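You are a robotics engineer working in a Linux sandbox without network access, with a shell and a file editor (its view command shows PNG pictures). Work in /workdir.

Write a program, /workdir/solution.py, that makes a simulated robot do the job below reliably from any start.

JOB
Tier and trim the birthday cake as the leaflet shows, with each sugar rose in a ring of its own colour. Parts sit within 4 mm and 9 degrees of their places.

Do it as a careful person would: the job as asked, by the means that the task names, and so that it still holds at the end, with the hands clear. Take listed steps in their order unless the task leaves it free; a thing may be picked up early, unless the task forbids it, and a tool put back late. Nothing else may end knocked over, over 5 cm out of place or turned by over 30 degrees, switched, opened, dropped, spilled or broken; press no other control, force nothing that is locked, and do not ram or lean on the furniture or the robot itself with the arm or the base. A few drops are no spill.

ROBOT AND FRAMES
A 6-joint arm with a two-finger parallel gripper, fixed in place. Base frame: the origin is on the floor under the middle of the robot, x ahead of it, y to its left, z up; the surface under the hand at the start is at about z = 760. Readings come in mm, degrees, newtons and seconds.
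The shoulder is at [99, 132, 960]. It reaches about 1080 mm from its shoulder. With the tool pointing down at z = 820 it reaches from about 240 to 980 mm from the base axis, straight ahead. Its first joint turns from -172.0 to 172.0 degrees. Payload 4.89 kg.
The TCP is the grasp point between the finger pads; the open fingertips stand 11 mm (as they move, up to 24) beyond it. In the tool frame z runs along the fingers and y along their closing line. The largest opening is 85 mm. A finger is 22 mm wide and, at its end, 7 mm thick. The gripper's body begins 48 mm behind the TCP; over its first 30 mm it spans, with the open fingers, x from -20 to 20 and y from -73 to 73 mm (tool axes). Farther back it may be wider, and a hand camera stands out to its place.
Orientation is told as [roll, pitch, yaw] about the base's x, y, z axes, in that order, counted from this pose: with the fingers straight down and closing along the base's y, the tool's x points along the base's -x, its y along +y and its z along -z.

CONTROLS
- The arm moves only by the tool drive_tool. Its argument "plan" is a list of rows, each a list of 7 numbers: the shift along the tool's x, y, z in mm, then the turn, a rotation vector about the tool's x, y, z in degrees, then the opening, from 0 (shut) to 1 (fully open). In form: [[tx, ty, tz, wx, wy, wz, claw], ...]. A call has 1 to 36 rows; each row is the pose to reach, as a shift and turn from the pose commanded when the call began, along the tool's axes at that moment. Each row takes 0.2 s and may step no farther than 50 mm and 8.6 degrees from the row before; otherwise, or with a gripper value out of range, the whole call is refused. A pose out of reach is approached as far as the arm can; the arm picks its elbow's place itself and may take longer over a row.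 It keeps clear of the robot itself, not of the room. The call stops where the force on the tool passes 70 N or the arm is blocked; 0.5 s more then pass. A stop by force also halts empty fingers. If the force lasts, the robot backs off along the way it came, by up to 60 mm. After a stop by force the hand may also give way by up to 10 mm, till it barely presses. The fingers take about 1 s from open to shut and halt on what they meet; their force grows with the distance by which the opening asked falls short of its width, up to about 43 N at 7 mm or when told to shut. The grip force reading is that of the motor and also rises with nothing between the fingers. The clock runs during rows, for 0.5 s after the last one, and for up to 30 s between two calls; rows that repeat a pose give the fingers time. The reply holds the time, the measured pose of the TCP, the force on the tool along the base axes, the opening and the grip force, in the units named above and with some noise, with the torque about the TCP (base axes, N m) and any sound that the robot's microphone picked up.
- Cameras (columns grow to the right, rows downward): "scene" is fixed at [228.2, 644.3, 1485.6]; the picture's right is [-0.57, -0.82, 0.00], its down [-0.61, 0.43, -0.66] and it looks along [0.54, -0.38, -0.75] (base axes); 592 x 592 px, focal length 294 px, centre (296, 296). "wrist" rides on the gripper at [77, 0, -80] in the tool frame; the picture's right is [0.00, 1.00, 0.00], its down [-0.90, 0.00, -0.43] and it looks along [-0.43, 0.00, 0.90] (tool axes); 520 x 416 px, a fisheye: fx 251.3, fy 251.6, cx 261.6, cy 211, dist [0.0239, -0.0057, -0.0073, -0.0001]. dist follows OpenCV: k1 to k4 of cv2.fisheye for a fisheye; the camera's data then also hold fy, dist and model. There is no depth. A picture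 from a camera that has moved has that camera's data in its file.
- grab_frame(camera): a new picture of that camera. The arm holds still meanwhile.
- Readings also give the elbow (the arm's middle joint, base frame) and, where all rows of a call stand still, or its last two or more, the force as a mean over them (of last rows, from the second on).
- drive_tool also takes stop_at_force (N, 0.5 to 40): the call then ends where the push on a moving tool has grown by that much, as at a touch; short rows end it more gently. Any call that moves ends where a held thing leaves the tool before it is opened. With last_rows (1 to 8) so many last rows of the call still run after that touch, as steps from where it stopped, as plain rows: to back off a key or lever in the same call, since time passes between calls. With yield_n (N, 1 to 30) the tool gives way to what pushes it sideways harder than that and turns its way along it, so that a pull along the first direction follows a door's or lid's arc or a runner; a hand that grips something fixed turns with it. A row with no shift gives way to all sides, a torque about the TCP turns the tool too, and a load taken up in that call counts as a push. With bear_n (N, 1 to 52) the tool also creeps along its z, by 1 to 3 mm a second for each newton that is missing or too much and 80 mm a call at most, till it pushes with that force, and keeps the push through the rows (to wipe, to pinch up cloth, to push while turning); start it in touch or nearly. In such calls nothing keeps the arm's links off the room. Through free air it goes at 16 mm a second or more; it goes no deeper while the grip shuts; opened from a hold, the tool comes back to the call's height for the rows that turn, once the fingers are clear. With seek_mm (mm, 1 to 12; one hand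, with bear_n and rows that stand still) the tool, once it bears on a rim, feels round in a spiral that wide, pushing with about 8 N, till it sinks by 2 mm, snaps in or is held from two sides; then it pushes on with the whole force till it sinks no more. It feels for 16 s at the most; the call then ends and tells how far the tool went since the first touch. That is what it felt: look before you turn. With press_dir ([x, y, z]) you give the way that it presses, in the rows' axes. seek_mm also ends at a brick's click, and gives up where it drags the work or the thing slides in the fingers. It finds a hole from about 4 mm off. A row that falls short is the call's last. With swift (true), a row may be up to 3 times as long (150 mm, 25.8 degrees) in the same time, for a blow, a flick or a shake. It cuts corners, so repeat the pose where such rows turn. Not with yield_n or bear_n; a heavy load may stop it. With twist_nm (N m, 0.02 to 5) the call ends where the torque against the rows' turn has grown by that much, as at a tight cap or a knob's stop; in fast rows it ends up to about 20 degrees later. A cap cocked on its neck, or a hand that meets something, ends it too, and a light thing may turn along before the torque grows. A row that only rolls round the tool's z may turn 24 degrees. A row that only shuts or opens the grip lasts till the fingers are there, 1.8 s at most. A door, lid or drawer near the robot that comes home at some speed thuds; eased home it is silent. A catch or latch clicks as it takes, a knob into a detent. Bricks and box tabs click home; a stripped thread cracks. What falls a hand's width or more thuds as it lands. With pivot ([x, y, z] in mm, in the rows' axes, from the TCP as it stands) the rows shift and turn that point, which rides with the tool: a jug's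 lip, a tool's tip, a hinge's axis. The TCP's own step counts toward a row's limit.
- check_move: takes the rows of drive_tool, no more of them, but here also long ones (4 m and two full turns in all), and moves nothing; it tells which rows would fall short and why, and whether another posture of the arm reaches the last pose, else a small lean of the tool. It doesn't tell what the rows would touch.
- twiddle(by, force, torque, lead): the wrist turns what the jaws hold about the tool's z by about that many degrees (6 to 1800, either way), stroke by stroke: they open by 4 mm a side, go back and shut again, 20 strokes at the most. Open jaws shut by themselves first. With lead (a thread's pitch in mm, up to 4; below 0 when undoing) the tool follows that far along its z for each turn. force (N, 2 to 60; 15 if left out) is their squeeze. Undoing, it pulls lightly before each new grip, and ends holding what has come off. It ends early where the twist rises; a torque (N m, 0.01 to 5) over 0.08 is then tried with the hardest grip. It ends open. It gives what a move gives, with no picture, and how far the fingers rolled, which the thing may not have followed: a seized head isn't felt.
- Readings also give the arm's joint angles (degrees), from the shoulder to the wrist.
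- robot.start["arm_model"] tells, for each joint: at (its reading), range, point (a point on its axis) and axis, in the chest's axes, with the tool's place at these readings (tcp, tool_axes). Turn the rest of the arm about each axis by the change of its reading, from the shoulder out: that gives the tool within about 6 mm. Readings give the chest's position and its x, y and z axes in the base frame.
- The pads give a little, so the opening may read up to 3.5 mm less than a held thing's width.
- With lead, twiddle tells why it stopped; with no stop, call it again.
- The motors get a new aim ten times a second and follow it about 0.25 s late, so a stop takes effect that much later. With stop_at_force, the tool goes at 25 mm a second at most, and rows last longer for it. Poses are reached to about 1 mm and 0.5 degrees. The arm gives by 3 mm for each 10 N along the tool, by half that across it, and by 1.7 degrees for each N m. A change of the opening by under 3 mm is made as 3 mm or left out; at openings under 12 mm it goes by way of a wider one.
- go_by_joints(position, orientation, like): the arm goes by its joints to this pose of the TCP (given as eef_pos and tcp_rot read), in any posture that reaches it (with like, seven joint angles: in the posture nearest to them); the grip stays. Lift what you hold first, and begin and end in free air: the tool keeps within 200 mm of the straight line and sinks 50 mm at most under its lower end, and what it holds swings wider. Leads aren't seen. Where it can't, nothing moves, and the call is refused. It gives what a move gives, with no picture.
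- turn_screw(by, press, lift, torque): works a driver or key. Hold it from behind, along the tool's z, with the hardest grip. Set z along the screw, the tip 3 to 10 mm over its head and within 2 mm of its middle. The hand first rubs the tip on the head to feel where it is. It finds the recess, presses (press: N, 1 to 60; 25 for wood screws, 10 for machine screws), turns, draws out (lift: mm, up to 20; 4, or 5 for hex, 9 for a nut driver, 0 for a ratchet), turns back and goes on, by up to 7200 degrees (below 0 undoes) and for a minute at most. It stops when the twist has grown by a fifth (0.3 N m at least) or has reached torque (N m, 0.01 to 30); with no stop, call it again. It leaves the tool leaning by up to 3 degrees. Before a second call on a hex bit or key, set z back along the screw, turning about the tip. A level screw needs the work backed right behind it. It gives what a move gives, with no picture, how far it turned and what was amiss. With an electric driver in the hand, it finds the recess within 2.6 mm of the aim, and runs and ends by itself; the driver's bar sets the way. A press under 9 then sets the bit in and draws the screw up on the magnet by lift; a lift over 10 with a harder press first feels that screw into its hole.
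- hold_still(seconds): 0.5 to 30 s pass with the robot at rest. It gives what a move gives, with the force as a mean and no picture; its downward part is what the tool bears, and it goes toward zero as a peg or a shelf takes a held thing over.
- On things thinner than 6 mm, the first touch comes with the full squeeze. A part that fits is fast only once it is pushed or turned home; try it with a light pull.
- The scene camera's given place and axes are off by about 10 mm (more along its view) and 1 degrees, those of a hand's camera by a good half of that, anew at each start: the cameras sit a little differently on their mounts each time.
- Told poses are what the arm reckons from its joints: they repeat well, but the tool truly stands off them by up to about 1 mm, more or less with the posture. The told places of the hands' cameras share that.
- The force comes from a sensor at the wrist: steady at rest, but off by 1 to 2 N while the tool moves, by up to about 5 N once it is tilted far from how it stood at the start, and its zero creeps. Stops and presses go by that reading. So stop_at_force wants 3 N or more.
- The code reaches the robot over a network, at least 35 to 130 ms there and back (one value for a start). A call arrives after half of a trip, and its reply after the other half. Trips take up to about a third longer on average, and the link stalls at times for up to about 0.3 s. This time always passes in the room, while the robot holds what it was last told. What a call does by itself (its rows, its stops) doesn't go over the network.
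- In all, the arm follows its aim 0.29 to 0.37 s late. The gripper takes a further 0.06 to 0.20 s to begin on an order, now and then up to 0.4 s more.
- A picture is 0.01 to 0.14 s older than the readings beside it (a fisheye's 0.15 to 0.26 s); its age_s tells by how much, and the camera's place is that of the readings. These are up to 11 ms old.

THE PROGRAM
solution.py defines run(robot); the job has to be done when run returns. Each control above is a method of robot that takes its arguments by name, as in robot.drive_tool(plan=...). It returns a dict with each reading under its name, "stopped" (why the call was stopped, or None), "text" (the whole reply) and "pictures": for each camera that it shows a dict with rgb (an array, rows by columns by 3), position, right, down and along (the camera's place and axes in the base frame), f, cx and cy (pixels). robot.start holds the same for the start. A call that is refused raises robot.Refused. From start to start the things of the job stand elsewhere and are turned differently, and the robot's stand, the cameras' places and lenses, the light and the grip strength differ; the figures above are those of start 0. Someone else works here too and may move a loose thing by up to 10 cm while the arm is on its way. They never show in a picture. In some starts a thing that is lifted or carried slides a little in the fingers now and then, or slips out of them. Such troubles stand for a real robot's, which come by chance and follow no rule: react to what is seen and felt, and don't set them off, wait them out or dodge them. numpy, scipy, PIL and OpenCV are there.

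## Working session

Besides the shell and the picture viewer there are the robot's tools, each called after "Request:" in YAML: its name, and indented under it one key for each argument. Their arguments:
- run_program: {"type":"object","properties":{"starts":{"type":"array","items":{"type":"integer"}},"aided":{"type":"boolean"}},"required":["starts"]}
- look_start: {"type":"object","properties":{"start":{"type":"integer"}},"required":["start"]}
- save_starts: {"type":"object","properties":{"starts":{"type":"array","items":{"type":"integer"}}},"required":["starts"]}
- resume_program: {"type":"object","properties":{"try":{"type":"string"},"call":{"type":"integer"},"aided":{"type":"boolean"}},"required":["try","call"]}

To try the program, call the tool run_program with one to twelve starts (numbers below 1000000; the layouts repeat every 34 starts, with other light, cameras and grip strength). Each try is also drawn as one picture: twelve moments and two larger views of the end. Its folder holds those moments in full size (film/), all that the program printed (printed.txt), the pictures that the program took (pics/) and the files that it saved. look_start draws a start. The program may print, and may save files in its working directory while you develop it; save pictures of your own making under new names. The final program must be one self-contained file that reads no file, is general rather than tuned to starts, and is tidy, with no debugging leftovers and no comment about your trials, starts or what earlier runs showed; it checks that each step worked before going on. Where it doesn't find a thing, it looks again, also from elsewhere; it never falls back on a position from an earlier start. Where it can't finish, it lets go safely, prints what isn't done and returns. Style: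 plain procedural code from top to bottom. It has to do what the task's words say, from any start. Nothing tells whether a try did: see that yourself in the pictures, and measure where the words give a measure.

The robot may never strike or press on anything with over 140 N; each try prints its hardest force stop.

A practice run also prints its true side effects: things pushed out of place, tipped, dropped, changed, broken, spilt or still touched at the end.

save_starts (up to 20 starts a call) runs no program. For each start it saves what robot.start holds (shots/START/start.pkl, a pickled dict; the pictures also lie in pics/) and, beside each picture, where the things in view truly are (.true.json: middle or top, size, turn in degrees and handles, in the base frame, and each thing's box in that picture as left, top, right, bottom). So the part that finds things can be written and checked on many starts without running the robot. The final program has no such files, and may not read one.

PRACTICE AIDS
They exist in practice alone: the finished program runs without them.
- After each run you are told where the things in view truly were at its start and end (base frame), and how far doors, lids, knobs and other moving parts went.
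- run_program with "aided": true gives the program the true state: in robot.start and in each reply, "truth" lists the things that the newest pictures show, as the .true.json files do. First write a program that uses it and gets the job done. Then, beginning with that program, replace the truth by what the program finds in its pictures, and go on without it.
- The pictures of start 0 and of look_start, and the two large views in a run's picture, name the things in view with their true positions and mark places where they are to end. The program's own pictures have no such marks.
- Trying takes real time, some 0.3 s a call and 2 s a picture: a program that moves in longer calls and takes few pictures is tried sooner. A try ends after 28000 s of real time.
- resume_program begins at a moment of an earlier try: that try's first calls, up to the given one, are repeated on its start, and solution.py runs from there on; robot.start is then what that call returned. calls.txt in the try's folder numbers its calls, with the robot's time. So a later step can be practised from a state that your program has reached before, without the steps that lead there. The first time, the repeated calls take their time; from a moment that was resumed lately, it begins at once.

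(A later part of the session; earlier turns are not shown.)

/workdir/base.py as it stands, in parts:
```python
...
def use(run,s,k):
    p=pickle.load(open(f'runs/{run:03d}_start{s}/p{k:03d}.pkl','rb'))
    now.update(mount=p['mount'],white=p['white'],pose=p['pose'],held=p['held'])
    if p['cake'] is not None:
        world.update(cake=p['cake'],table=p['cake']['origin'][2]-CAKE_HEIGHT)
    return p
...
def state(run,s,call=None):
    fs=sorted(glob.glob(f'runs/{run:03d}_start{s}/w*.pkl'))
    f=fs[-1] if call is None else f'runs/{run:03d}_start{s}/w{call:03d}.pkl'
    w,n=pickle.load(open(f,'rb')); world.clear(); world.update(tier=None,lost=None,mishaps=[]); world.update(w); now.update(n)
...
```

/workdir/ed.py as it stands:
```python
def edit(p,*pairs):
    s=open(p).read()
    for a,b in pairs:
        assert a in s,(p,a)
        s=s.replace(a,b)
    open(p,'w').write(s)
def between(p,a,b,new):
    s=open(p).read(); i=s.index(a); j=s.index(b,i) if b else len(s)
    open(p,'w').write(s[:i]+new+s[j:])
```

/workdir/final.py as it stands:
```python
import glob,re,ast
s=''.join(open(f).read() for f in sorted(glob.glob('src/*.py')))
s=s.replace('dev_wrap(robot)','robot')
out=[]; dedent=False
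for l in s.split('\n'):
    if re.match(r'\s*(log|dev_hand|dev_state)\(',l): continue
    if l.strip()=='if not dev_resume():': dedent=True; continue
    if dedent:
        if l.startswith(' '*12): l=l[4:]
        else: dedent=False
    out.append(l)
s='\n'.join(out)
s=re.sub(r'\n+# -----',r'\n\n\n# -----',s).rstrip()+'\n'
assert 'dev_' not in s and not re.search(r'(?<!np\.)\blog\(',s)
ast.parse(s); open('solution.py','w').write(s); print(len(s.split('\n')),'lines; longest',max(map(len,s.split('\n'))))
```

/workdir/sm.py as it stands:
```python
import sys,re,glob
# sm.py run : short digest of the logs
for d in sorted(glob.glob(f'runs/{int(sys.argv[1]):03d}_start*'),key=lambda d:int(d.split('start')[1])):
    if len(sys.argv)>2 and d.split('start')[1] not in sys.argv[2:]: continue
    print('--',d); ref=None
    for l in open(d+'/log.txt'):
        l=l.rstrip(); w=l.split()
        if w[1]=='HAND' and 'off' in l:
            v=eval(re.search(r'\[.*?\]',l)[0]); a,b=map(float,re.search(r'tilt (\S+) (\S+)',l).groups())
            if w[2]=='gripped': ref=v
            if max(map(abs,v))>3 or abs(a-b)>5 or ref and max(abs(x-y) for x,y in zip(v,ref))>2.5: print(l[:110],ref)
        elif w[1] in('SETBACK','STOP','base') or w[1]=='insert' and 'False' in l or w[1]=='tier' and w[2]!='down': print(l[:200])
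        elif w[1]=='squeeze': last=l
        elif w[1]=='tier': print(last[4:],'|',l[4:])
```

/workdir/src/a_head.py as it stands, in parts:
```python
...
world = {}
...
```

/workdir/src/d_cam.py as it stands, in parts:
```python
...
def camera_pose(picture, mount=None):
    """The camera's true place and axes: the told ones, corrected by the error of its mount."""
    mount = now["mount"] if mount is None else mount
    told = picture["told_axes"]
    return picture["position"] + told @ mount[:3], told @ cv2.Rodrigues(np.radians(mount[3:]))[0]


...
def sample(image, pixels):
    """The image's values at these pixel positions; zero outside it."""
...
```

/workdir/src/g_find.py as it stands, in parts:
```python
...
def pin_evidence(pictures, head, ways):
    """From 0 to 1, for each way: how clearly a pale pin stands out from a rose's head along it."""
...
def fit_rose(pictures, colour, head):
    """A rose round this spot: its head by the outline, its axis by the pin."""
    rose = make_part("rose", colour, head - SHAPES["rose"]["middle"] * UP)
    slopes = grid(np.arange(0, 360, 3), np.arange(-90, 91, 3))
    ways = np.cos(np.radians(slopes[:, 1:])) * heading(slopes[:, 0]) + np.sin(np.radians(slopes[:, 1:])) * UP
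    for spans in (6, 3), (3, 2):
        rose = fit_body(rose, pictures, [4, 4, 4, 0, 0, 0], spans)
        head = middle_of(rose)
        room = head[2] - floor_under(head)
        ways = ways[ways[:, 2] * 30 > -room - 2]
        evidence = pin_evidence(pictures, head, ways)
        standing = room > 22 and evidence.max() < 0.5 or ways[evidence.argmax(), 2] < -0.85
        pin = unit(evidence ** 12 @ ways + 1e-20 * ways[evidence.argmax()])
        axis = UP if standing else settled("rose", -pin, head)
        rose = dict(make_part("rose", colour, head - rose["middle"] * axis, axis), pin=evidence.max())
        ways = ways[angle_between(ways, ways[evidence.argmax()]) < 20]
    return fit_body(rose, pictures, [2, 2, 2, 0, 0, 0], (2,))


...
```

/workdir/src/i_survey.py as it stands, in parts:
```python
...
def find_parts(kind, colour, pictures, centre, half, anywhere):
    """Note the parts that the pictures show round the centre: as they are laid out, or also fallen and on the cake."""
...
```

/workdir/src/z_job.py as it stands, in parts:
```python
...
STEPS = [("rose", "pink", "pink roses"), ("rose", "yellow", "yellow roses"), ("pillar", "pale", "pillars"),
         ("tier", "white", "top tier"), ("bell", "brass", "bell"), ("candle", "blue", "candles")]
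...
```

Request:
run_program:
  starts: [185,157,173,174,176,178,180,182,186,188,190,192]
  aided: true

```text
start 185: the program ran to its end; ended at 1228 s after 703 calls; force stops 0; side effects: none; picture: runs/042_start185/film.png
truly, at the start (base frame, mm): bottom cake tier middle [599.0, 337.0, 803.0], turned -91.0 degrees; sugar rose middle [502.0, 130.0, 789.0], turned -91.0 degrees; sugar rose middle [763.0, -122.0, 780.0], turned -128.0 degrees; sugar rose middle [420.0, -50.0, 780.0], turned -12.0 degrees; sugar rose middle [446.0, 103.0, 780.0], turned 169.0 degrees; sugar rose middle [447.0, 4.0, 780.0], turned -167.0 degrees; sugar rose middle [601.0, -45.0, 784.0], turned -58.0 degrees; sugar rose middle [557.0, 129.0, 789.0], turned -91.0 degrees; sugar rose middle [556.0, 21.0, 789.0], turned -91.0 degrees; cake pillar middle [699.0, 710.0, 819.0], turned -91.0 degrees; cake pillar middle [698.0, 654.0, 819.0], turned -91.0 degrees; cake pillar middle [698.0, 598.0, 819.0], turned -91.0 degrees; cake pillar middle [697.0, 542.0, 819.0], turned -91.0 degrees; top cake tier middle [553.0, 712.0, 812.0], turned -133.0 degrees; cake bell middle [790.0, 18.0, 785.0], turned -149.0 degrees; cake candle middle [692.0, 127.0, 807.0], turned -91.0 degrees
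truly, at the end (base frame, mm): bottom cake tier middle [599.0, 337.0, 803.0], turned -91.0 degrees; sugar rose middle [537.0, 403.0, 846.0], turned -91.0 degrees; sugar rose middle [536.0, 275.0, 846.0], turned -167.0 degrees; sugar rose middle [663.0, 400.0, 846.0], turned -30.0 degrees; sugar rose middle [662.0, 274.0, 846.0], turned 166.0 degrees; sugar rose middle [599.0, 248.0, 846.0], turned -167.0 degrees; sugar rose middle [690.0, 337.0, 846.0], turned -61.0 degrees; sugar rose middle [601.0, 429.0, 846.0], turned -90.0 degrees; sugar rose middle [509.0, 339.0, 846.0], turned -90.0 degrees; cake pillar middle [568.0, 370.0, 849.0], turned -86.0 degrees; cake pillar middle [567.0, 305.0, 849.0], turned -88.0 degrees; cake pillar middle [631.0, 305.0, 849.0], turned -92.0 degrees; top cake tier middle [599.0, 337.0, 940.0], turned -90.0 degrees; cake bell middle [599.0, 338.0, 981.0], turned -149.0 degrees; cake candle middle [628.0, 310.0, 979.0], turned -32.0 degrees; cake candle middle [627.0, 367.0, 979.0], turned -27.0 degrees
The cake is tiered and trimmed.

start 157: the program ran to its end; ended at 1194 s after 678 calls; force stops 0; side effects: none; picture: runs/042_start157/film.png
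truly, at the start (base frame, mm): bottom cake tier middle [706.0, 160.0, 803.0], turned -91.0 degrees; sugar rose middle [608.0, -47.0, 789.0], turned -91.0 degrees; sugar rose middle [607.0, -155.0, 789.0], turned -91.0 degrees; sugar rose middle [739.0, -224.0, 784.0], turned -84.0 degrees; sugar rose middle [875.0, -146.0, 780.0], turned -43.0 degrees; sugar rose middle [547.0, -126.0, 780.0], turned -94.0 degrees; sugar rose middle [606.0, -209.0, 789.0], turned -91.0 degrees; sugar rose middle [663.0, -48.0, 789.0], turned -91.0 degrees; sugar rose middle [556.0, -191.0, 780.0], turned -117.0 degrees; cake pillar middle [805.0, 533.0, 819.0], turned -91.0 degrees; cake pillar middle [805.0, 477.0, 819.0], turned -91.0 degrees; cake pillar middle [804.0, 421.0, 819.0], turned -91.0 degrees; cake pillar middle [803.0, 365.0, 819.0], turned -91.0 degrees; top cake tier middle [606.0, 446.0, 812.0], turned -38.0 degrees; cake bell middle [727.0, -143.0, 789.0], turned -37.0 degrees; cake candle middle [798.0, -50.0, 807.0], turned -91.0 degrees
truly, at the end (base frame, mm): bottom cake tier middle [706.0, 160.0, 803.0], turned -91.0 degrees; sugar rose middle [643.0, 226.0, 846.0], turned -91.0 degrees; sugar rose middle [641.0, 98.0, 846.0], turned -90.0 degrees; sugar rose middle [771.0, 224.0, 846.0], turned 120.0 degrees; sugar rose middle [768.0, 98.0, 846.0], turned -43.0 degrees; sugar rose middle [616.0, 162.0, 846.0], turned -92.0 degrees; sugar rose middle [795.0, 159.0, 846.0], turned -90.0 degrees; sugar rose middle [705.0, 70.0, 846.0], turned -90.0 degrees; sugar rose middle [706.0, 252.0, 846.0], turned -120.0 degrees; cake pillar middle [738.0, 193.0, 849.0], turned -90.0 degrees; cake pillar middle [673.0, 129.0, 849.0], turned -91.0 degrees;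 cake pillar middle [674.0, 194.0, 849.0], turned -90.0 degrees; cake pillar middle [737.0, 129.0, 849.0], turned -90.0 degrees; top cake tier middle [705.0, 161.0, 940.0], turned -91.0 degrees; cake bell middle [705.0, 161.0, 981.0], turned -36.0 degrees; cake candle middle [733.0, 132.0, 979.0], turned -163.0 degrees
The cake is tiered and trimmed.

start 173: the program ran to its end; ended at 1248 s after 675 calls; force stops 0; side effects: none; picture: runs/042_start173/film.png
truly, at the start (base frame, mm): bottom cake tier middle [670.0, 195.0, 803.0], turned -91.0 degrees; sugar rose middle [573.0, -12.0, 789.0], turned -91.0 degrees; sugar rose middle [533.0, -146.0, 777.0], turned -88.0 degrees; sugar rose middle [627.0, -67.0, 789.0], turned -91.0 degrees; sugar rose middle [817.0, -158.0, 780.0], turned -155.0 degrees; sugar rose middle [524.0, -62.0, 780.0], turned -119.0 degrees; sugar rose middle [667.0, -182.0, 784.0], turned 156.0 degrees; sugar rose middle [628.0, -13.0, 789.0], turned -91.0 degrees; sugar rose middle [866.0, -110.0, 780.0], turned -62.0 degrees; cake pillar middle [770.0, 569.0, 819.0], turned -91.0 degrees; cake pillar middle [769.0, 513.0, 819.0], turned -91.0 degrees; cake pillar middle [768.0, 457.0, 819.0], turned -91.0 degrees; cake pillar middle [766.0, 401.0, 819.0], turned -91.0 degrees; top cake tier middle [628.0, 467.0, 812.0], turned -91.0 degrees; cake bell middle [716.0, -144.0, 789.0], turned 58.0 degrees; cake candle middle [763.0, -14.0, 807.0], turned -91.0 degrees
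truly, at the end (base frame, mm): bottom cake tier middle [670.0, 195.0, 803.0], turned -91.0 degrees; sugar rose middle [734.0, 260.0, 846.0], turned -91.0 degrees; sugar rose middle [607.0, 261.0, 846.0], turned -74.0 degrees; sugar rose middle [733.0, 132.0, 846.0], turned -89.0 degrees; sugar rose middle [605.0, 134.0, 846.0], turned -156.0 degrees; sugar rose middle [671.0, 286.0, 846.0], turned -118.0 degrees; sugar rose middle [669.0, 107.0, 846.0], turned 158.0 degrees; sugar rose middle [760.0, 196.0, 846.0], turned -91.0 degrees; sugar rose middle [580.0, 198.0, 846.0], turned -60.0 degrees; cake pillar middle [702.0, 164.0, 849.0], turned -90.0 degrees; cake pillar middle [637.0, 165.0, 849.0], turned -91.0 degrees; cake pillar middle [703.0, 228.0, 849.0], turned -90.0 degrees; cake pillar middle [638.0, 229.0, 849.0], turned -90.0 degrees; top cake tier middle [669.0, 196.0, 940.0], turned -90.0 degrees; cake bell middle [668.0, 197.0, 981.0], turned 61.0 degrees; cake candle middle [698.0, 226.0, 979.0], turned -92.0 degrees
The cake is tiered and trimmed.

start 174: the program ran to its end; ended at 1183 s after 674 calls; force stops 0; side effects: none; picture: runs/042_start174/film.png
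truly, at the start (base frame, mm): bottom cake tier middle [706.0, 301.0, 803.0], turned -91.0 degrees; sugar rose middle [606.0, 89.0, 789.0], turned -90.0 degrees; sugar rose middle [519.0, -4.0, 780.0], turned -168.0 degrees; sugar rose middle [880.0, 24.0, 780.0], turned 32.0 degrees; sugar rose middle [660.0, -73.0, 789.0], turned -90.0 degrees; sugar rose middle [547.0, 54.0, 780.0], turned 163.0 degrees; sugar rose middle [544.0, -52.0, 780.0], turned -160.0 degrees; sugar rose middle [661.0, 89.0, 789.0], turned -90.0 degrees; sugar rose middle [852.0, -65.0, 780.0], turned 19.0 degrees; cake pillar middle [805.0, 675.0, 819.0], turned -91.0 degrees; cake pillar middle [805.0, 619.0, 819.0], turned -91.0 degrees; cake pillar middle [804.0, 563.0, 819.0], turned -91.0 degrees; cake pillar middle [803.0, 507.0, 819.0], turned -91.0 degrees; top cake tier middle [664.0, 572.0, 812.0], turned -91.0 degrees; cake bell middle [728.0, 8.0, 789.0], turned -90.0 degrees; cake candle middle [796.0, 89.0, 807.0], turned -90.0 degrees
truly, at the end (base frame, mm): bottom cake tier middle [706.0, 301.0, 803.0], turned -91.0 degrees; sugar rose middle [643.0, 367.0, 846.0], turned -105.0 degrees; sugar rose middle [642.0, 241.0, 846.0], turned 30.0 degrees; sugar rose middle [769.0, 238.0, 846.0], turned -90.0 degrees; sugar rose middle [616.0, 304.0, 846.0], turned 162.0 degrees; sugar rose middle [796.0, 301.0, 846.0], turned -89.0 degrees; sugar rose middle [705.0, 212.0, 846.0], turned 20.0 degrees; cake pillar middle [673.0, 271.0, 849.0], turned -89.0 degrees; cake pillar middle [738.0, 270.0, 849.0], turned -91.0 degrees; top cake tier middle [706.0, 302.0, 940.0], turned -91.0 degrees; cake bell middle [705.0, 302.0, 981.0], turned -90.0 degrees; cake candle middle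 [678.0, 332.0, 979.0], turned -46.0 degrees; cake candle middle [736.0, 332.0, 979.0], turned -148.0 degrees; cake candle middle [735.0, 273.0, 979.0], turned -151.0 degrees; cake candle middle [677.0, 274.0, 979.0], turned -87.0 degrees; decoration tray middle [700.0, 8.0, 775.0], turned -90.0 degrees
The cake is tiered and trimmed.

start 176: the program ran to its end; ended at 1170 s after 676 calls; force stops 0; side effects: none; picture: runs/042_start176/film.png
truly, at the start (base frame, mm): bottom cake tier middle [635.0, 301.0, 803.0], turned -91.0 degrees; sugar rose middle [537.0, 86.0, 789.0], turned -92.0 degrees; sugar rose middle [532.0, -22.0, 789.0], turned -92.0 degrees; sugar rose middle [589.0, 30.0, 789.0], turned -92.0 degrees; sugar rose middle [469.0, -72.0, 780.0], turned -73.0 degrees; sugar rose middle [534.0, 32.0, 789.0], turned -92.0 degrees; sugar rose middle [783.0, 43.0, 780.0], turned -63.0 degrees; sugar rose middle [592.0, 84.0, 789.0], turned -92.0 degrees; sugar rose middle [650.0, -32.0, 784.0], turned -109.0 degrees; cake pillar middle [734.0, 675.0, 819.0], turned -91.0 degrees; cake pillar middle [734.0, 619.0, 819.0], turned -91.0 degrees; cake pillar middle [733.0, 563.0, 819.0], turned -91.0 degrees; cake pillar middle [732.0, 507.0, 819.0], turned -91.0 degrees; top cake tier middle [517.0, 627.0, 811.0], turned 96.0 degrees; cake bell middle [811.0, -36.0, 785.0], turned -40.0 degrees; cake candle middle [727.0, 78.0, 807.0], turned -92.0 degrees
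truly, at the end (base frame, mm): bottom cake tier middle [635.0, 301.0, 803.0], turned -91.0 degrees; sugar rose middle [573.0, 367.0, 846.0], turned -93.0 degrees; sugar rose middle [698.0, 239.0, 846.0], turned -93.0 degrees; sugar rose middle [571.0, 240.0, 846.0], turned -90.0 degrees; sugar rose middle [699.0, 366.0, 846.0], turned 30.0 degrees; sugar rose middle [544.0, 303.0, 846.0], turned -90.0 degrees; sugar rose middle [724.0, 302.0, 846.0], turned -76.0 degrees; sugar rose middle [636.0, 392.0, 846.0], turned -93.0 degrees; sugar rose middle [633.0, 212.0, 846.0], turned -104.0 degrees; cake pillar middle [603.0, 271.0, 849.0], turned -88.0 degrees; cake pillar middle [604.0, 335.0, 849.0], turned -105.0 degrees; cake pillar middle [668.0, 271.0, 849.0], turned -89.0 degrees; top cake tier middle [635.0, 304.0, 940.0], turned 89.0 degrees; cake bell middle [635.0, 303.0, 981.0], turned -38.0 degrees; cake candle middle [663.0, 274.0, 979.0], turned -98.0 degrees; cake candle middle [605.0, 274.0, 979.0], turned -78.0 degrees
The cake is tiered and trimmed.

start 178: the program ran to its end; ended at 1203 s after 675 calls; force stops 0; side effects: none; picture: runs/042_start178/film.png
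truly, at the start (base frame, mm): bottom cake tier middle [564.0, 301.0, 803.0], turned -91.0 degrees; sugar rose middle [474.0, 95.0, 789.0], turned -93.0 degrees; sugar rose middle [438.0, 2.0, 784.0], turned 28.0 degrees; sugar rose middle [526.0, 38.0, 789.0], turned -93.0 degrees; sugar rose middle [607.0, -66.0, 784.0], turned -157.0 degrees; sugar rose middle [471.0, 41.0, 789.0], turned -93.0 degrees; sugar rose middle [776.0, 15.0, 780.0], turned -81.0 degrees; sugar rose middle [529.0, 92.0, 789.0], turned -93.0 degrees; sugar rose middle [523.0, -16.0, 789.0], turned -93.0 degrees; cake pillar middle [664.0, 675.0, 819.0], turned -91.0 degrees; cake pillar middle [663.0, 619.0, 819.0], turned -91.0 degrees; cake pillar middle [662.0, 563.0, 819.0], turned -91.0 degrees; cake pillar middle [662.0, 507.0, 819.0], turned -91.0 degrees; top cake tier middle [507.0, 650.0, 812.0], turned 15.0 degrees; cake bell middle [592.0, 8.0, 789.0], turned -93.0 degrees; cake candle middle [664.0, 85.0, 807.0], turned -93.0 degrees
truly, at the end (base frame, mm): bottom cake tier middle [564.0, 301.0, 803.0], turned -91.0 degrees; sugar rose middle [502.0, 367.0, 846.0], turned -94.0 degrees; sugar rose middle [628.0, 238.0, 846.0], turned 27.0 degrees; sugar rose middle [500.0, 239.0, 846.0], turned -91.0 degrees; sugar rose middle [628.0, 365.0, 846.0], turned -155.0 degrees; sugar rose middle [474.0, 304.0, 846.0], turned -90.0 degrees; sugar rose middle [654.0, 301.0, 846.0], turned 105.0 degrees; sugar rose middle [565.0, 393.0, 846.0], turned -90.0 degrees; sugar rose middle [562.0, 213.0, 846.0], turned -93.0 degrees; cake pillar middle [532.0, 335.0, 849.0], turned -90.0 degrees; cake pillar middle [531.0, 271.0, 849.0], turned -90.0 degrees; cake pillar middle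 [596.0, 271.0, 849.0], turned -90.0 degrees; top cake tier middle [565.0, 303.0, 940.0], turned -1.0 degrees; cake bell middle [564.0, 304.0, 981.0], turned -91.0 degrees; cake candle middle [594.0, 331.0, 979.0], turned -30.0 degrees; cake candle middle [536.0, 332.0, 979.0], turned -78.0 degrees
The cake is tiered and trimmed.

start 180: the program ran to its end; ended at 1182 s after 678 calls; force stops 0; side effects: none; picture: runs/042_start180/film.png
truly, at the start (base frame, mm): bottom cake tier middle [670.0, 266.0, 803.0], turned -91.0 degrees; sugar rose middle [573.0, 59.0, 789.0], turned -91.0 degrees; sugar rose middle [899.0, -141.0, 780.0], turned -132.0 degrees; sugar rose middle [707.0, -110.0, 784.0], turned -76.0 degrees; sugar rose middle [626.0, -104.0, 789.0], turned -91.0 degrees; sugar rose middle [527.0, 37.0, 775.0], turned -96.0 degrees; sugar rose middle [515.0, -60.0, 780.0], turned -88.0 degrees; sugar rose middle [628.0, 58.0, 789.0], turned -91.0 degrees; sugar rose middle [626.0, -50.0, 789.0], turned -91.0 degrees; cake pillar middle [770.0, 639.0, 819.0], turned -91.0 degrees; cake pillar middle [769.0, 583.0, 819.0], turned -91.0 degrees; cake pillar middle [769.0, 527.0, 819.0], turned -91.0 degrees; cake pillar middle [768.0, 471.0, 819.0], turned -91.0 degrees; top cake tier middle [629.0, 536.0, 812.0], turned -91.0 degrees; cake bell middle [695.0, -24.0, 789.0], turned -91.0 degrees; cake candle middle [763.0, 56.0, 807.0], turned -91.0 degrees
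truly, at the end (base frame, mm): bottom cake tier middle [670.0, 266.0, 803.0], turned -91.0 degrees; sugar rose middle [606.0, 205.0, 846.0], turned -90.0 degrees; sugar rose middle [734.0, 329.0, 846.0], turned 62.0 degrees; sugar rose middle [732.0, 203.0, 846.0], turned -74.0 degrees; sugar rose middle [608.0, 332.0, 846.0], turned -90.0 degrees; sugar rose middle [580.0, 268.0, 846.0], turned -74.0 degrees; sugar rose middle [669.0, 176.0, 846.0], turned -91.0 degrees; sugar rose middle [760.0, 266.0, 846.0], turned -91.0 degrees; sugar rose middle [671.0, 357.0, 846.0], turned -90.0 degrees; cake pillar middle [638.0, 235.0, 849.0], turned -91.0 degrees; cake pillar middle [639.0, 300.0, 849.0], turned -90.0 degrees; cake pillar middle [702.0, 234.0, 849.0], turned -92.0 degrees; top cake tier middle [670.0, 266.0, 940.0], turned -90.0 degrees; cake bell middle [671.0, 268.0, 981.0], turned -91.0 degrees; cake candle middle [699.0, 296.0, 979.0], turned -100.0 degrees; cake candle middle [642.0, 295.0, 979.0], turned -87.0 degrees
The cake is tiered and trimmed.

start 182: the program ran to its end; ended at 1226 s after 676 calls; force stops 0; side effects: none; picture: runs/042_start182/film.png
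truly, at the start (base frame, mm): bottom cake tier middle [741.0, 266.0, 803.0], turned -91.0 degrees; sugar rose middle [642.0, 58.0, 789.0], turned -91.0 degrees; sugar rose middle [934.0, -122.0, 780.0], turned 54.0 degrees; sugar rose middle [776.0, -100.0, 784.0], turned -131.0 degrees; sugar rose middle [578.0, -120.0, 780.0], turned -108.0 degrees; sugar rose middle [697.0, 58.0, 789.0], turned -91.0 degrees; sugar rose middle [695.0, -50.0, 789.0], turned -91.0 degrees; cake pillar middle [841.0, 639.0, 819.0], turned -91.0 degrees; cake pillar middle [840.0, 583.0, 819.0], turned -91.0 degrees; cake pillar middle [839.0, 527.0, 819.0], turned -91.0 degrees; cake pillar middle [839.0, 471.0, 819.0], turned -91.0 degrees; top cake tier middle [699.0, 536.0, 812.0], turned -91.0 degrees; cake bell middle [764.0, -24.0, 789.0], turned -91.0 degrees; cake candle middle [832.0, 56.0, 807.0], turned -91.0 degrees; cake candle middle [831.0, 2.0, 807.0], turned -91.0 degrees; cake candle middle [830.0, -52.0, 807.0], turned -91.0 degrees
truly, at the end (base frame, mm): bottom cake tier middle [741.0, 266.0, 803.0], turned -91.0 degrees; sugar rose middle [678.0, 332.0, 846.0], turned -90.0 degrees; sugar rose middle [676.0, 204.0, 846.0], turned 162.0 degrees; sugar rose middle [803.0, 203.0, 846.0], turned -134.0 degrees; sugar rose middle [650.0, 270.0, 846.0], turned -115.0 degrees; sugar rose middle [739.0, 177.0, 846.0], turned -108.0 degrees; sugar rose middle [831.0, 266.0, 846.0], turned -91.0 degrees; cake pillar middle [708.0, 236.0, 849.0], turned -90.0 degrees; cake pillar middle [773.0, 235.0, 849.0], turned -90.0 degrees; top cake tier middle [740.0, 268.0, 940.0], turned -92.0 degrees; cake bell middle [740.0, 268.0, 981.0], turned -77.0 degrees;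 cake candle middle [768.0, 239.0, 979.0], turned -33.0 degrees; cake candle middle [713.0, 298.0, 979.0], turned -96.0 degrees; cake candle middle [771.0, 297.0, 979.0], turned -96.0 degrees; cake candle middle [710.0, 241.0, 979.0], turned -101.0 degrees; decoration tray middle [736.0, -24.0, 775.0], turned -91.0 degrees
The cake is tiered and trimmed.

start 186: the program ran to its end; ended at 1204 s after 697 calls; force stops 0; side effects: none; picture: runs/042_start186/film.png
truly, at the start (base frame, mm): bottom cake tier middle [564.0, 301.0, 803.0], turned -91.0 degrees; sugar rose middle [467.0, 94.0, 789.0], turned -91.0 degrees; sugar rose middle [465.0, -14.0, 789.0], turned -91.0 degrees; sugar rose middle [698.0, -33.0, 792.0], turned -109.0 degrees; sugar rose middle [605.0, -83.0, 784.0], turned -146.0 degrees; sugar rose middle [427.0, 58.0, 777.0], turned -104.0 degrees; sugar rose middle [425.0, -60.0, 777.0], turned -93.0 degrees; sugar rose middle [522.0, 94.0, 789.0], turned -91.0 degrees; sugar rose middle [730.0, 12.0, 780.0], turned -82.0 degrees; cake pillar middle [664.0, 675.0, 819.0], turned -91.0 degrees; cake pillar middle [663.0, 619.0, 819.0], turned -91.0 degrees; cake pillar middle [662.0, 563.0, 819.0], turned -91.0 degrees; cake pillar middle [662.0, 507.0, 819.0], turned -91.0 degrees; top cake tier middle [484.0, 620.0, 812.0], turned -130.0 degrees; cake bell middle [589.0, 12.0, 789.0], turned -91.0 degrees; cake candle middle [657.0, 92.0, 807.0], turned -91.0 degrees
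truly, at the end (base frame, mm): bottom cake tier middle [564.0, 301.0, 803.0], turned -91.0 degrees; sugar rose middle [629.0, 365.0, 846.0], turned -90.0 degrees; sugar rose middle [499.0, 240.0, 846.0], turned -90.0 degrees; sugar rose middle [501.0, 367.0, 846.0], turned -104.0 degrees; sugar rose middle [627.0, 239.0, 846.0], turned -144.0 degrees; sugar rose middle [655.0, 300.0, 846.0], turned -108.0 degrees; sugar rose middle [566.0, 394.0, 846.0], turned -105.0 degrees; sugar rose middle [473.0, 304.0, 846.0], turned -89.0 degrees; sugar rose middle [563.0, 212.0, 846.0], turned -84.0 degrees; cake pillar middle [533.0, 335.0, 849.0], turned -91.0 degrees; cake pillar middle [531.0, 271.0, 849.0], turned -91.0 degrees; cake pillar middle [596.0, 270.0, 849.0], turned -104.0 degrees; top cake tier middle [564.0, 301.0, 940.0], turned -92.0 degrees; cake bell middle [563.0, 302.0, 981.0], turned -91.0 degrees; cake candle middle [537.0, 332.0, 979.0], turned -90.0 degrees; cake candle middle [534.0, 274.0, 979.0], turned -102.0 degrees
The cake is tiered and trimmed.

start 188: the program ran to its end; ended at 1209 s after 670 calls; force stops 0; side effects: none; picture: runs/042_start188/film.png
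truly, at the start (base frame, mm): bottom cake tier middle [564.0, 301.0, 803.0], turned -91.0 degrees; sugar rose middle [466.0, 98.0, 789.0], turned -92.0 degrees; sugar rose middle [763.0, 28.0, 780.0], turned -66.0 degrees; sugar rose middle [519.0, 42.0, 789.0], turned -92.0 degrees; sugar rose middle [405.0, 20.0, 780.0], turned -127.0 degrees; sugar rose middle [566.0, -77.0, 784.0], turned 91.0 degrees; sugar rose middle [550.0, -15.0, 784.0], turned 143.0 degrees; sugar rose middle [521.0, 96.0, 789.0], turned -92.0 degrees; sugar rose middle [707.0, 64.0, 780.0], turned 173.0 degrees; cake pillar middle [664.0, 675.0, 819.0], turned -91.0 degrees; cake pillar middle [663.0, 619.0, 819.0], turned -91.0 degrees; cake pillar middle [662.0, 563.0, 819.0], turned -91.0 degrees; cake pillar middle [662.0, 507.0, 819.0], turned -91.0 degrees; top cake tier middle [528.0, 658.0, 812.0], turned -129.0 degrees; cake bell middle [717.0, -67.0, 785.0], turned -135.0 degrees; cake candle middle [656.0, 91.0, 807.0], turned -92.0 degrees
truly, at the end (base frame, mm): bottom cake tier middle [564.0, 301.0, 803.0], turned -91.0 degrees; sugar rose middle [627.0, 238.0, 846.0], turned -93.0 degrees; sugar rose middle [499.0, 239.0, 846.0], turned -90.0 degrees; sugar rose middle [501.0, 366.0, 846.0], turned -130.0 degrees; sugar rose middle [475.0, 304.0, 846.0], turned 86.0 degrees; sugar rose middle [563.0, 212.0, 846.0], turned 141.0 degrees; sugar rose middle [654.0, 301.0, 846.0], turned 177.0 degrees; cake pillar middle [531.0, 271.0, 849.0], turned -90.0 degrees; cake pillar middle [596.0, 270.0, 849.0], turned -91.0 degrees; top cake tier middle [564.0, 302.0, 940.0], turned -91.0 degrees; cake bell middle [564.0, 303.0, 981.0], turned -127.0 degrees; cake candle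 middle [593.0, 273.0, 979.0], turned -138.0 degrees; cake candle middle [594.0, 332.0, 979.0], turned -30.0 degrees; cake candle middle [535.0, 274.0, 979.0], turned -77.0 degrees; cake candle middle [536.0, 332.0, 979.0], turned -12.0 degrees; decoration tray middle [557.0, 14.0, 775.0], turned -92.0 degrees
Setback: the rose has been moved.
The cake is tiered and trimmed.

start 190: the program ran to its end; ended at 1229 s after 714 calls; force stops 0; side effects: none; picture: runs/042_start190/film.png
truly, at the start (base frame, mm): bottom cake tier middle [635.0, 372.0, 803.0], turned -91.0 degrees; sugar rose middle [537.0, 165.0, 789.0], turned -91.0 degrees; sugar rose middle [536.0, 57.0, 789.0], turned -91.0 degrees; sugar rose middle [502.0, 98.0, 784.0], turned -83.0 degrees; sugar rose middle [636.0, 17.0, 784.0], turned -27.0 degrees; sugar rose middle [792.0, 0.0, 780.0], turned 90.0 degrees; sugar rose middle [472.0, -9.0, 780.0], turned -51.0 degrees; sugar rose middle [592.0, 164.0, 789.0], turned -91.0 degrees; sugar rose middle [780.0, 138.0, 780.0], turned 16.0 degrees; cake pillar middle [734.0, 746.0, 819.0], turned -91.0 degrees; cake pillar middle [734.0, 690.0, 819.0], turned -91.0 degrees; cake pillar middle [733.0, 634.0, 819.0], turned -91.0 degrees; cake pillar middle [732.0, 578.0, 819.0], turned -91.0 degrees; top cake tier middle [522.0, 673.0, 811.0], turned -179.0 degrees; cake bell middle [659.0, 83.0, 789.0], turned -91.0 degrees; cake candle middle [727.0, 163.0, 807.0], turned -91.0 degrees
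truly, at the end (base frame, mm): bottom cake tier middle [635.0, 372.0, 803.0], turned -91.0 degrees; sugar rose middle [699.0, 436.0, 846.0], turned -90.0 degrees; sugar rose middle [572.0, 438.0, 846.0], turned -92.0 degrees; sugar rose middle [570.0, 311.0, 846.0], turned -81.0 degrees; sugar rose middle [698.0, 309.0, 846.0], turned -16.0 degrees; sugar rose middle [545.0, 374.0, 846.0], turned 119.0 degrees; sugar rose middle [725.0, 373.0, 846.0], turned -52.0 degrees; sugar rose middle [633.0, 283.0, 846.0], turned -92.0 degrees; sugar rose middle [636.0, 464.0, 846.0], turned 16.0 degrees; cake pillar middle [667.0, 341.0, 849.0], turned -92.0 degrees; cake pillar middle [602.0, 342.0, 849.0], turned -90.0 degrees; cake pillar middle [603.0, 406.0, 849.0], turned -90.0 degrees; top cake tier middle [634.0, 373.0, 940.0], turned 179.0 degrees; cake bell middle [634.0, 373.0, 981.0], turned -90.0 degrees; cake candle middle [664.0, 401.0, 979.0], turned -149.0 degrees; cake candle middle [663.0, 343.0, 979.0], turned -86.0 degrees
Setback: the bell slipped out.
Setback: the bell slipped out.
The cake is tiered and trimmed.

start 192: the program ran to its end; ended at 1203 s after 674 calls; force stops 0; side effects: none; picture: runs/042_start192/film.png
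truly, at the start (base frame, mm): bottom cake tier middle [706.0, 231.0, 803.0], turned -91.0 degrees; sugar rose middle [608.0, 24.0, 789.0], turned -91.0 degrees; sugar rose middle [844.0, -19.0, 775.0], turned -60.0 degrees; sugar rose middle [663.0, -31.0, 789.0], turned -91.0 degrees; sugar rose middle [697.0, -145.0, 784.0], turned 157.0 degrees; sugar rose middle [895.0, -142.0, 780.0], turned -80.0 degrees; sugar rose middle [606.0, -138.0, 789.0], turned -91.0 degrees; sugar rose middle [663.0, 23.0, 789.0], turned -91.0 degrees; sugar rose middle [543.0, -113.0, 780.0], turned 52.0 degrees; cake pillar middle [805.0, 604.0, 819.0], turned -91.0 degrees; cake pillar middle [804.0, 548.0, 819.0], turned -91.0 degrees; cake pillar middle [804.0, 492.0, 819.0], turned -91.0 degrees; cake pillar middle [803.0, 436.0, 819.0], turned -91.0 degrees; top cake tier middle [594.0, 537.0, 812.0], turned 58.0 degrees; cake bell middle [730.0, -59.0, 789.0], turned -91.0 degrees; cake candle middle [798.0, 21.0, 807.0], turned -91.0 degrees
truly, at the end (base frame, mm): bottom cake tier middle [706.0, 231.0, 803.0], turned -91.0 degrees; sugar rose middle [770.0, 295.0, 846.0], turned -90.0 degrees; sugar rose middle [641.0, 170.0, 846.0], turned -120.0 degrees; sugar rose middle [643.0, 297.0, 846.0], turned -90.0 degrees; sugar rose middle [769.0, 167.0, 846.0], turned 159.0 degrees; sugar rose middle [795.0, 232.0, 846.0], turned -76.0 degrees; sugar rose middle [706.0, 322.0, 846.0], turned -90.0 degrees; sugar rose middle [704.0, 143.0, 846.0], turned -90.0 degrees; sugar rose middle [615.0, 233.0, 846.0], turned 50.0 degrees; cake pillar middle [674.0, 265.0, 849.0], turned -91.0 degrees; cake pillar middle [673.0, 200.0, 849.0], turned -91.0 degrees; cake pillar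 middle [738.0, 265.0, 849.0], turned -91.0 degrees; cake pillar middle [737.0, 199.0, 849.0], turned -92.0 degrees; top cake tier middle [707.0, 233.0, 940.0], turned 0.0 degrees; cake bell middle [706.0, 232.0, 981.0], turned -90.0 degrees; cake candle middle [677.0, 262.0, 979.0], turned -10.0 degrees
The cake is tiered and trimmed.
```

```bash
cd /workdir; grep -h squeeze runs/042_*/log.txt | cut -d' ' -f2- | tr '\n' ';'; echo; python sm.py 42 | grep -v "squeeze\| tier \[" | cut -c1-130 | head -50; grep -A40 "== bell" runs/042_start190/log.txt | grep -v " pic\|insert" | head -30 | cut -c1-140
```

```text
squeeze 12.3 True 13.3 3.8;squeeze 12.3 True 13.6 8.3;squeeze 12.3 True 14.4 6.4;squeeze 12.3 True 13.9 8.9;squeeze 12.3 True 14.0 8.9;squeeze 12.3 True 14.0 7.4;squeeze 12.3 True 13.2 7.7;squeeze 12.3 False 14.0 7.9;squeeze 11.7 True 13.7 7.6;squeeze 12.3 True 14.8 5.3;squeeze 12.3 True 14.4 7.1;squeeze 12.3 True 14.8 6.2;squeeze 12.3 True 13.6 9.9;
-- runs/042_start157
-- runs/042_start173
-- runs/042_start174
747 insert [0.2, 0.7] False 12.46 [-0.3, -0.1, 0.8]
-- runs/042_start176
-- runs/042_start178
-- runs/042_start180
-- runs/042_start182
-- runs/042_start185
122 HAND gripped rose tool off [1.2, -1.0, -0.1] tilt 131.46 140 w 27.3 24.2 [1.2, -1.0, -0.1]
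125 HAND lifted rose tool off [1.1, -0.7, -0.4] tilt 131.46 140 w 27.3 25.0 [1.2, -1.0, -0.1]
128 HAND laying rose tool off [0.6, -0.1, 0.2] tilt 89.96 99 w 27.3 24.4 [1.2, -1.0, -0.1]
-- runs/042_start186
402 HAND laying rose tool off [-3.5, 0.5, 0.8] tilt 89.82 88 w 26.5 17.1 [-0.2, 0.2, 0.5]
916 HAND over bell tool off [1.2, 0.2, 3.0] tilt 0.4 0 w 28.0 19.8 [0.3, 0.4, -0.5]
916 HAND slide bell tool off [1.2, 0.2, 3.0] tilt 0.4 0 w 28.0 19.8 [0.3, 0.4, -0.5]
943 insert [0.0, -0.0] False 2.18 [-0.1, -0.0, 2.9]
-- runs/042_start188
70 SETBACK the rose has been moved
464 HAND lifted rose tool off [0.1, -0.6, -3.4] tilt 0.0 0 w 26.4 19.6 [0.4, -0.4, -0.5]
494 insert [-0.0, 0.7] False 3.59 [0.7, -0.4, 0.6]
-- runs/042_start190
762 HAND gripped pillar tool off [-0.1, 0.4, 3.1] tilt 0.0 0 w 23.7 19.6 [-0.1, 0.4, 3.1]
878 STOP call 506 stopped in row 9: the held thing left the tool; the commanded pose is now the measured one [660.7, 82.4, 845.6]
881 SETBACK the bell slipped out
911 STOP call 525 stopped in row 8: the held thing left the tool; the commanded pose is now the measured one [661.1, 80.4, 842.2]
913 SETBACK the bell slipped out
-- runs/042_start192
867 == bell brass [24.6, -290.6, 2.1] [0.0, 0.0, 1.0] 0.93 None grip [15.0, 0.0] 28.4 0.0 10.2 True
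871 hover 0.88 [np.float32(0.9476838)] [0.7, -0.0, -0.3]
878 grip 28.1 19.4 [0.3, 0.2, 0.5]
878 HAND gripped bell tool off [1.5, 1.1, -1.5] tilt 0.0 0 w 28.1 19.4
878 STOP call 506 stopped in row 9: the held thing left the tool; the commanded pose is now the measured one [660.7, 82.4, 845.6]
881 SETBACK the bell slipped out
881 HAND setback not in truth
881 state 507 bell brass
891 search [25.3, -290.4, 25.0] [[661.0, 80.0, 788.0]]
891 state 513 bell brass
899 == bell brass [25.4, -292.9, 3.3] [0.0, 0.0, 1.0] 0.88 None grip [-45.0, 0.0] 28.4 0.0 5.64 True
903 hover 0.88 [np.float32(0.9887529)] [0.5, -0.2, -0.1]
911 grip 28.1 18.9 [0.5, -0.3, -0.4]
911 HAND gripped bell tool off [1.2, 0.6, -0.2] tilt 0.0 0 w 28.1 18.9
911 STOP call 525 stopped in row 8: the held thing left the tool; the commanded pose is now the measured one [661.1, 80.4, 842.2]
913 SETBACK the bell slipped out
913 HAND setback not in truth
913 state 526 bell brass
922 search [25.7, -292.4, 25.0] [[660.0, 80.0, 788.0]]
922 state 532 bell brass
931 == bell brass [24.9, -292.3, 2.4] [0.0, 0.0, 1.0] 0.94 None grip [-30.0, 0.0] 28.4 0.0 10.47 True
934 hover 0.86 [np.float32(0.9798813)] [0.5, -0.0, -0.1]
942 grip 28.9 19.4 [0.1, -0.3, -0.5]
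942 HAND gripped bell tool off [0.9, 0.2, -1.1] tilt 0.0 0 w 28.9 19.4
945 HAND lifted bell tool off [1.4, -0.0, -0.6] tilt 0.1 0 w 28.9 20.1
945 HAND slide bell tool off [1.4, -0.0, -0.6] tilt 0.1 0 w 28.9 20.1
945 slide 0.84 0.72
945 seat [635.0, 372.8, 991.5, -30.0, -0.1] 1.5
949 HAND over bell tool off [1.3, 0.1, -0.0] tilt 0.22 0 w 28.9 19.6
949 HAND slide bell tool off [1.3, 0.1, -0.0] tilt 0.22 0 w 28.9 19.6
```

```bash
cd /workdir && cat > b7.py <<'EOF'
import glob,re
for d in sorted(glob.glob('runs/04[12]_*')):
    L=open(d+'/calls.txt').read().split('\n'); i=[k for k in range(len(L)-3) if all('hold_still' in x for x in L[k:k+3])]
    t=lambda k: float(L[k].split()[1])
    log=open(d+'/log.txt').read()
    F=sorted(float(x) for x in re.findall(r'\d+ grip 2\d\.\d (\S+)',log))
    print(d[5:],F[len(F)//2],[round(t(k-1)-t(k-2),1) for k in i],re.findall(r'squeeze (.*)',log),re.findall(r'HAND (?:lifted|over) tier.*(w .*)',log))
EOF
python b7.py
```

```text
041_start144 41.9 [2.6] ['12.3 True 13.7 7.7'] ['w 13.7 7.5', 'w 13.7 7.8']
041_start150 37.0 [2.4] ['12.3 True 13.6 6.8'] ['w 13.6 7.1', 'w 13.6 7.5']
041_start153 38.7 [2.5] ['12.3 True 13.1 6.6'] ['w 13.1 6.3', 'w 13.1 7.0']
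041_start157 38.0 [1.5] ['12.3 True 13.6 10.2'] ['w 13.3 6.4', 'w 13.3 6.7']
041_start171 21.4 [1.6] ['12.3 True 14.4 6.2'] ['w 13.6 4.2', 'w 13.6 4.5']
041_start172 23.5 [1.4] ['12.3 True 13.9 7.8'] ['w 13.5 5.3', 'w 13.5 5.5']
041_start175 40.9 [2.2] ['12.3 True 13.2 8.5'] ['w 13.2 8.0', 'w 13.2 8.1']
041_start177 24.7 [1.6] ['12.3 True 14.1 7.1'] ['w 14.1 5.5', 'w 14.1 6.1']
041_start179 37.1 [2.7] ['12.3 True 13.6 7.1'] ['w 13.6 7.3', 'w 13.6 7.5']
041_start181 27.3 [1.6] ['12.3 True 14.3 6.5'] ['w 13.9 5.6', 'w 13.9 5.8']
041_start183 17.7 [1.8] ['12.3 False 14.8 4.7', '11.7 True 14.0 6.0'] ['w 13.6 5.1', 'w 13.6 5.4']
041_start185 24.2 [1.5] ['12.3 True 14.0 7.5'] ['w 13.7 4.5', 'w 13.7 4.6']
042_start157 37.8 [2.1] ['12.3 True 13.3 3.8'] ['w 13.6 5.0', 'w 13.6 5.6']
042_start173 37.7 [1.8] ['12.3 True 13.6 8.3'] ['w 13.3 7.1', 'w 13.3 7.0']
042_start174 22.0 [1.7] ['12.3 True 14.4 6.4'] ['w 14.0 4.7', 'w 14.0 5.3']
042_start176 24.2 [1.5] ['12.3 True 13.9 8.9'] ['w 13.6 4.6', 'w 13.6 4.6']
042_start178 25.1 [1.6] ['12.3 True 14.0 8.9'] ['w 13.6 4.9', 'w 13.6 5.2']
042_start180 21.5 [1.7] ['12.3 True 14.0 7.4'] ['w 13.5 5.1', 'w 13.5 5.6']
042_start182 43.7 [2.1] ['12.3 True 13.2 7.7'] ['w 13.2 7.6', 'w 13.2 8.3']
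042_start185 24.4 [1.7] ['12.3 False 14.0 7.9', '11.7 True 13.7 7.6'] ['w 13.3 6.0', 'w 13.3 6.2']
042_start186 18.8 [1.5] ['12.3 True 14.8 5.3'] ['w 14.0 4.1', 'w 14.0 4.3']
042_start188 26.1 [1.6] ['12.3 True 14.4 7.1'] ['w 14.0 5.7', 'w 14.0 5.4']
042_start190 18.0 [1.5] ['12.3 True 14.8 6.2'] ['w 14.1 4.1', 'w 14.1 4.0']
042_start192 43.7 [1.6] ['12.3 True 13.6 9.9'] ['w 13.2 8.2', 'w 13.6 7.9']
```

```bash
cd /workdir && cat > /tmp/e.py <<'EOF'
from ed import *
edit('src/g_find.py',
('''        ways = ways[ways[:, 2] * 30 > -room - 2]
        evidence = pin_evidence(pictures, head, ways)
''','''        evidence = pin_evidence(pictures, head, ways) * (ways[:, 2] * 30 > -room - 2)
'''))
EOF
python /tmp/e.py; nproc; cat > b8.py <<'EOF'
from base import *
import traceback,random,multiprocessing as mp
def job(a):
    w,seed=a; random.seed(seed)
    d=os.path.dirname(w); run,s=int(d[5:8]),int(d.split('start')[1]); call=int(w.split('/w')[1][:-4])
    L=open(d+'/log.txt').read().split('\n'); i=[k for k,l in enumerate(L) if f'state {call} ' in l][0]
    ks=[int(x.split()[2]) for x in L[:i] if ' pic' in x][-1:]+[int(x.split()[2]) for x in L[i:] if ' pic' in x][:2]
    out=[]
    for kind,colour,_ in STEPS[1:]:
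        state(run,s,call); cake=world['cake']; P=[use(run,s,k) for k in ks]; world['cake']=cake
        c=random.choice([cake['origin'],camera_pose(P[1])[0]+200*camera_pose(P[1])[1][:,2]])
        before=[id(p) for p in world['parts']]; t=time.time()
        try: find_parts(kind,colour,P,c,150,True)
        except Exception: out.append((w,kind,traceback.format_exc()[-300:]))
    return out
W=sorted(glob.glob('runs/042_*/w*.pkl')); random.seed(1); W=random.sample(W,48)
with mp.Pool(4) as pool:
    R=pool.map(job,[(w,k) for k,w in enumerate(W)],1)
bad=[x for r in R for x in r]; print(len(bad)); [print(*x) for x in bad[:5]]
EOF
time timeout 560 python b8.py
```

```text
2
0
real	7m14.078s
user	14m2.064s
sys	0m6.959s
```

```bash
cd /workdir && python final.py && python - <<'EOF'
import ast,re
s=open('solution.py').read(); t=ast.parse(s)
defs=[]
for n in t.body:
    if isinstance(n,(ast.FunctionDef,ast.ClassDef)): defs.append(n.name)
    elif isinstance(n,ast.Assign): defs+=[x.id for x in ast.walk(n.targets[0]) if isinstance(x,ast.Name)]
    elif isinstance(n,(ast.Import,ast.ImportFrom)): defs+=[a.asname or a.name for a in n.names]
loads={x.id for x in ast.walk(t) if isinstance(x,ast.Name) and isinstance(x.ctx,ast.Load)}
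print('unused top',[d for d in defs if d not in loads])
import builtins
for f in t.body:
    if isinstance(f,ast.FunctionDef):
        st={x.id for x in ast.walk(f) if isinstance(x,ast.Name) and isinstance(x.ctx,ast.Store)}|{a.arg for a in ast.walk(f) if isinstance(a,ast.arg)}|{x.name for x in ast.walk(f) if isinstance(x,(ast.FunctionDef,ast.ExceptHandler)) and x.name and x is not f}
        ld={x.id for x in ast.walk(f) if isinstance(x,ast.Name) and isinstance(x.ctx,ast.Load)}
        u=st-ld-{'_'}; m={x for x in ld-st if x not in defs and not hasattr(builtins,x)}
        if u or m: print(f.name,'unused',u,'undefined',m)
keys=set(re.findall(r'(\w+)=',s)); 
print([k for k in ('room','white','mount','pin','seated') if s.count(f'"{k}"')==0])
EOF
grep -n "print(\|open(\|truth\|start " solution.py; sed -n '/^def set_tier_down/,/^def seat_held/p;/^def take(/,$p' solution.py
```

```text
1650 lines; longest 120
unused top ['least_squares', 'CAMERA_LEAN', 'run']
set_tier_down unused {'arrived'} undefined set()
['room']
243:    """Poses from start to end, no more than step mm and turn degrees apart, eased at both ends."""
248:    return start + np.cumsum(weights)[:, None] / weights.sum() * change
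737:def in_the_open(part):
881:    """Ways from start to goal, the quickest first: straight, over the top, drawn back; then scattered detours."""
896:    detours = [[raised(start, first[2] / 2), start + first, goal + second, raised(goal, second[2] / 2), goal]
911:        margin = room[room < np.minimum(at_start + 0.25 * from_start, at_goal + 0.25 * to_goal) - 3].min(initial=20)
1456:    guesses = [dict(part, origin=part["origin"] + start * way) for start in starts]
1602:            print(f"Setback: {trouble}.")
1645:        print(f"Stopped: {trouble}.")
1649:    print("Not done: " + ", ".join(missing) + "." if missing else "The cake is tiered and trimmed.")
def set_tier_down(plan):
    """Lower the top tier till its pegs meet the pillars, let go, and look that it has sunk in level."""
    seat = plan["seat"]
    arrived = feel_down(seat_pose(plan, TIER_PEG + 8), 2.5, 3.0) and feel_down(seat_pose(plan, 1), 1.2, 3.0)
    world["parts"].append(let_go())
    find_parts("tier", "white", look_at(seat_place(seat), 2, 200, (10, 35)), seat_place(seat), 30, True)
    if not seat["filled"]:
        raise Trouble("the top tier does not sit on its pillars")


def seat_held_part(seats):
def take(part, seats):
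    """Look at the part and pick it up, for one of the seats if it can go straight there. Returns whether it can."""
    part, pictures = look_closely(part)
    doubtful = part["axes"][2, 2] < 0.99 and part.get("pin", 1) < 0.4 and floor_under(middle_of(part)) > world["table"]
    grip = choose_grip(part, [] if doubtful else seats, obstacles(part))
    attempt = dict(place=middle_of(part), pose=None if grip is None else grip["pose"])
    world["mishaps"].append(attempt)
    if grip is None:
        hindrance = find_hindrance(part) if seats and len(mishaps_at(part)) > 1 else None
        if hindrance is None:
            raise Trouble(f"there is no room to grip the {part['kind']}")
        return take(hindrance, [])
    pick_up(part, grip, pictures)
    world["mishaps"].pop()
    return grip["direct"]


def fetch_one(kind, colour):
    """Bring one part a stage nearer to its seat: into it, or to the free bench to be taken up anew."""
    if world["lost"] is not None or not loose(kind, colour):
        return search(kind, colour)
    seats = empty_seats(kind, colour)
    surest = sorted(loose(kind, colour), key=lambda part: -part["match"] - abs(part["axes"][2, 2]))[:len(seats)]
    part = min(surest, key=lambda part: 3 * len(mishaps_at(part)) + part["axes"][2, 2]
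               - 5 * (floor_under(middle_of(part)) > world["table"]))
    if take(part, seats):
        seat_held_part(seats)
    else:
        lay_down()


def recover():
    """After a mishap: get the hand empty and clear."""
    if not is_holding():
        now["held"] = None
    if clearance(now["pose"], max(now["opening"], now["width"]), obstacles(), load_balls())[0] < 15:
        move(raised(now["pose"], HOVER), step=8.0)
    if now["held"] is not None:
        lay_down()


def do_step(kind, colour):
    """Fill all the seats of this kind; a setback is met by looking and trying again."""
    searches = 0
    for _ in range(12 + 3 * len(empty_seats(kind, colour))):
        if not empty_seats(kind, colour) or searches == 2:
            break
        try:
            recover()
            fetch_one(kind, colour)
        except Trouble as trouble:
            print(f"Setback: {trouble}.")
            searches += isinstance(trouble, Missing)
    if empty_seats(kind, colour):
        raise Trouble(f"the {kind} could not be put in its place")


def check_cake():
    """Look at the finished cake from several sides. False if a rose, the bell or a candle has left its seat."""
    pictures = look_at(world["cake"]["origin"] + 50 * UP, 4, 270, (30, 45))
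    for seat in [seat for seat in world["seats"] if seat["kind"] in ("rose", "bell", "candle")]:
        covers = [cover for picture in pictures for cover in colour_cover(picture, seated_part(seat))]
        if covers and max(covers) < 0.6:
            seat["filled"], world["lost"] = False, seat_place(seat)
    return all(seat["filled"] for seat in world["seats"])


def finish():
    """Leave nothing in the hand, and the hand clear of the cake."""
    try:
        recover()
        travel([*(world["middle"] + [-80, -300, 320]), 0, 0])
    except Trouble:
        if is_holding():
            move(raised(now["pose"], world["table"] - now["position"][2]), step=3.0, stop_at_force=3.5)
            let_go()


def run(robot):
    now.update(robot=robot, opening=FULL_OPEN, held=None, mount=np.zeros(6),
               shoulder=np.array(robot.start["chest position"]) + [60, 0, 0])
    world.update(cake=None, tier=None, tray=None, rack=[], parts=[], lost=None, mishaps=[], seats=make_seats())
    note_reply(robot.start)
    try:
        note_bench(find_cake())
        calibrate()
        survey_pillars_and_tier()
        survey_trimmings()
        for _ in range(2):
            for kind, colour, _ in STEPS:
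                do_step(kind, colour)
            if check_cake():
                break
    except Trouble as trouble:
        print(f"Stopped: {trouble}.")
    if world["cake"]:
        finish()
    missing = [name for kind, colour, name in STEPS if empty_seats(kind, colour)]
    print("Not done: " + ", ".join(missing) + "." if missing else "The cake is tiered and trimmed.")
```

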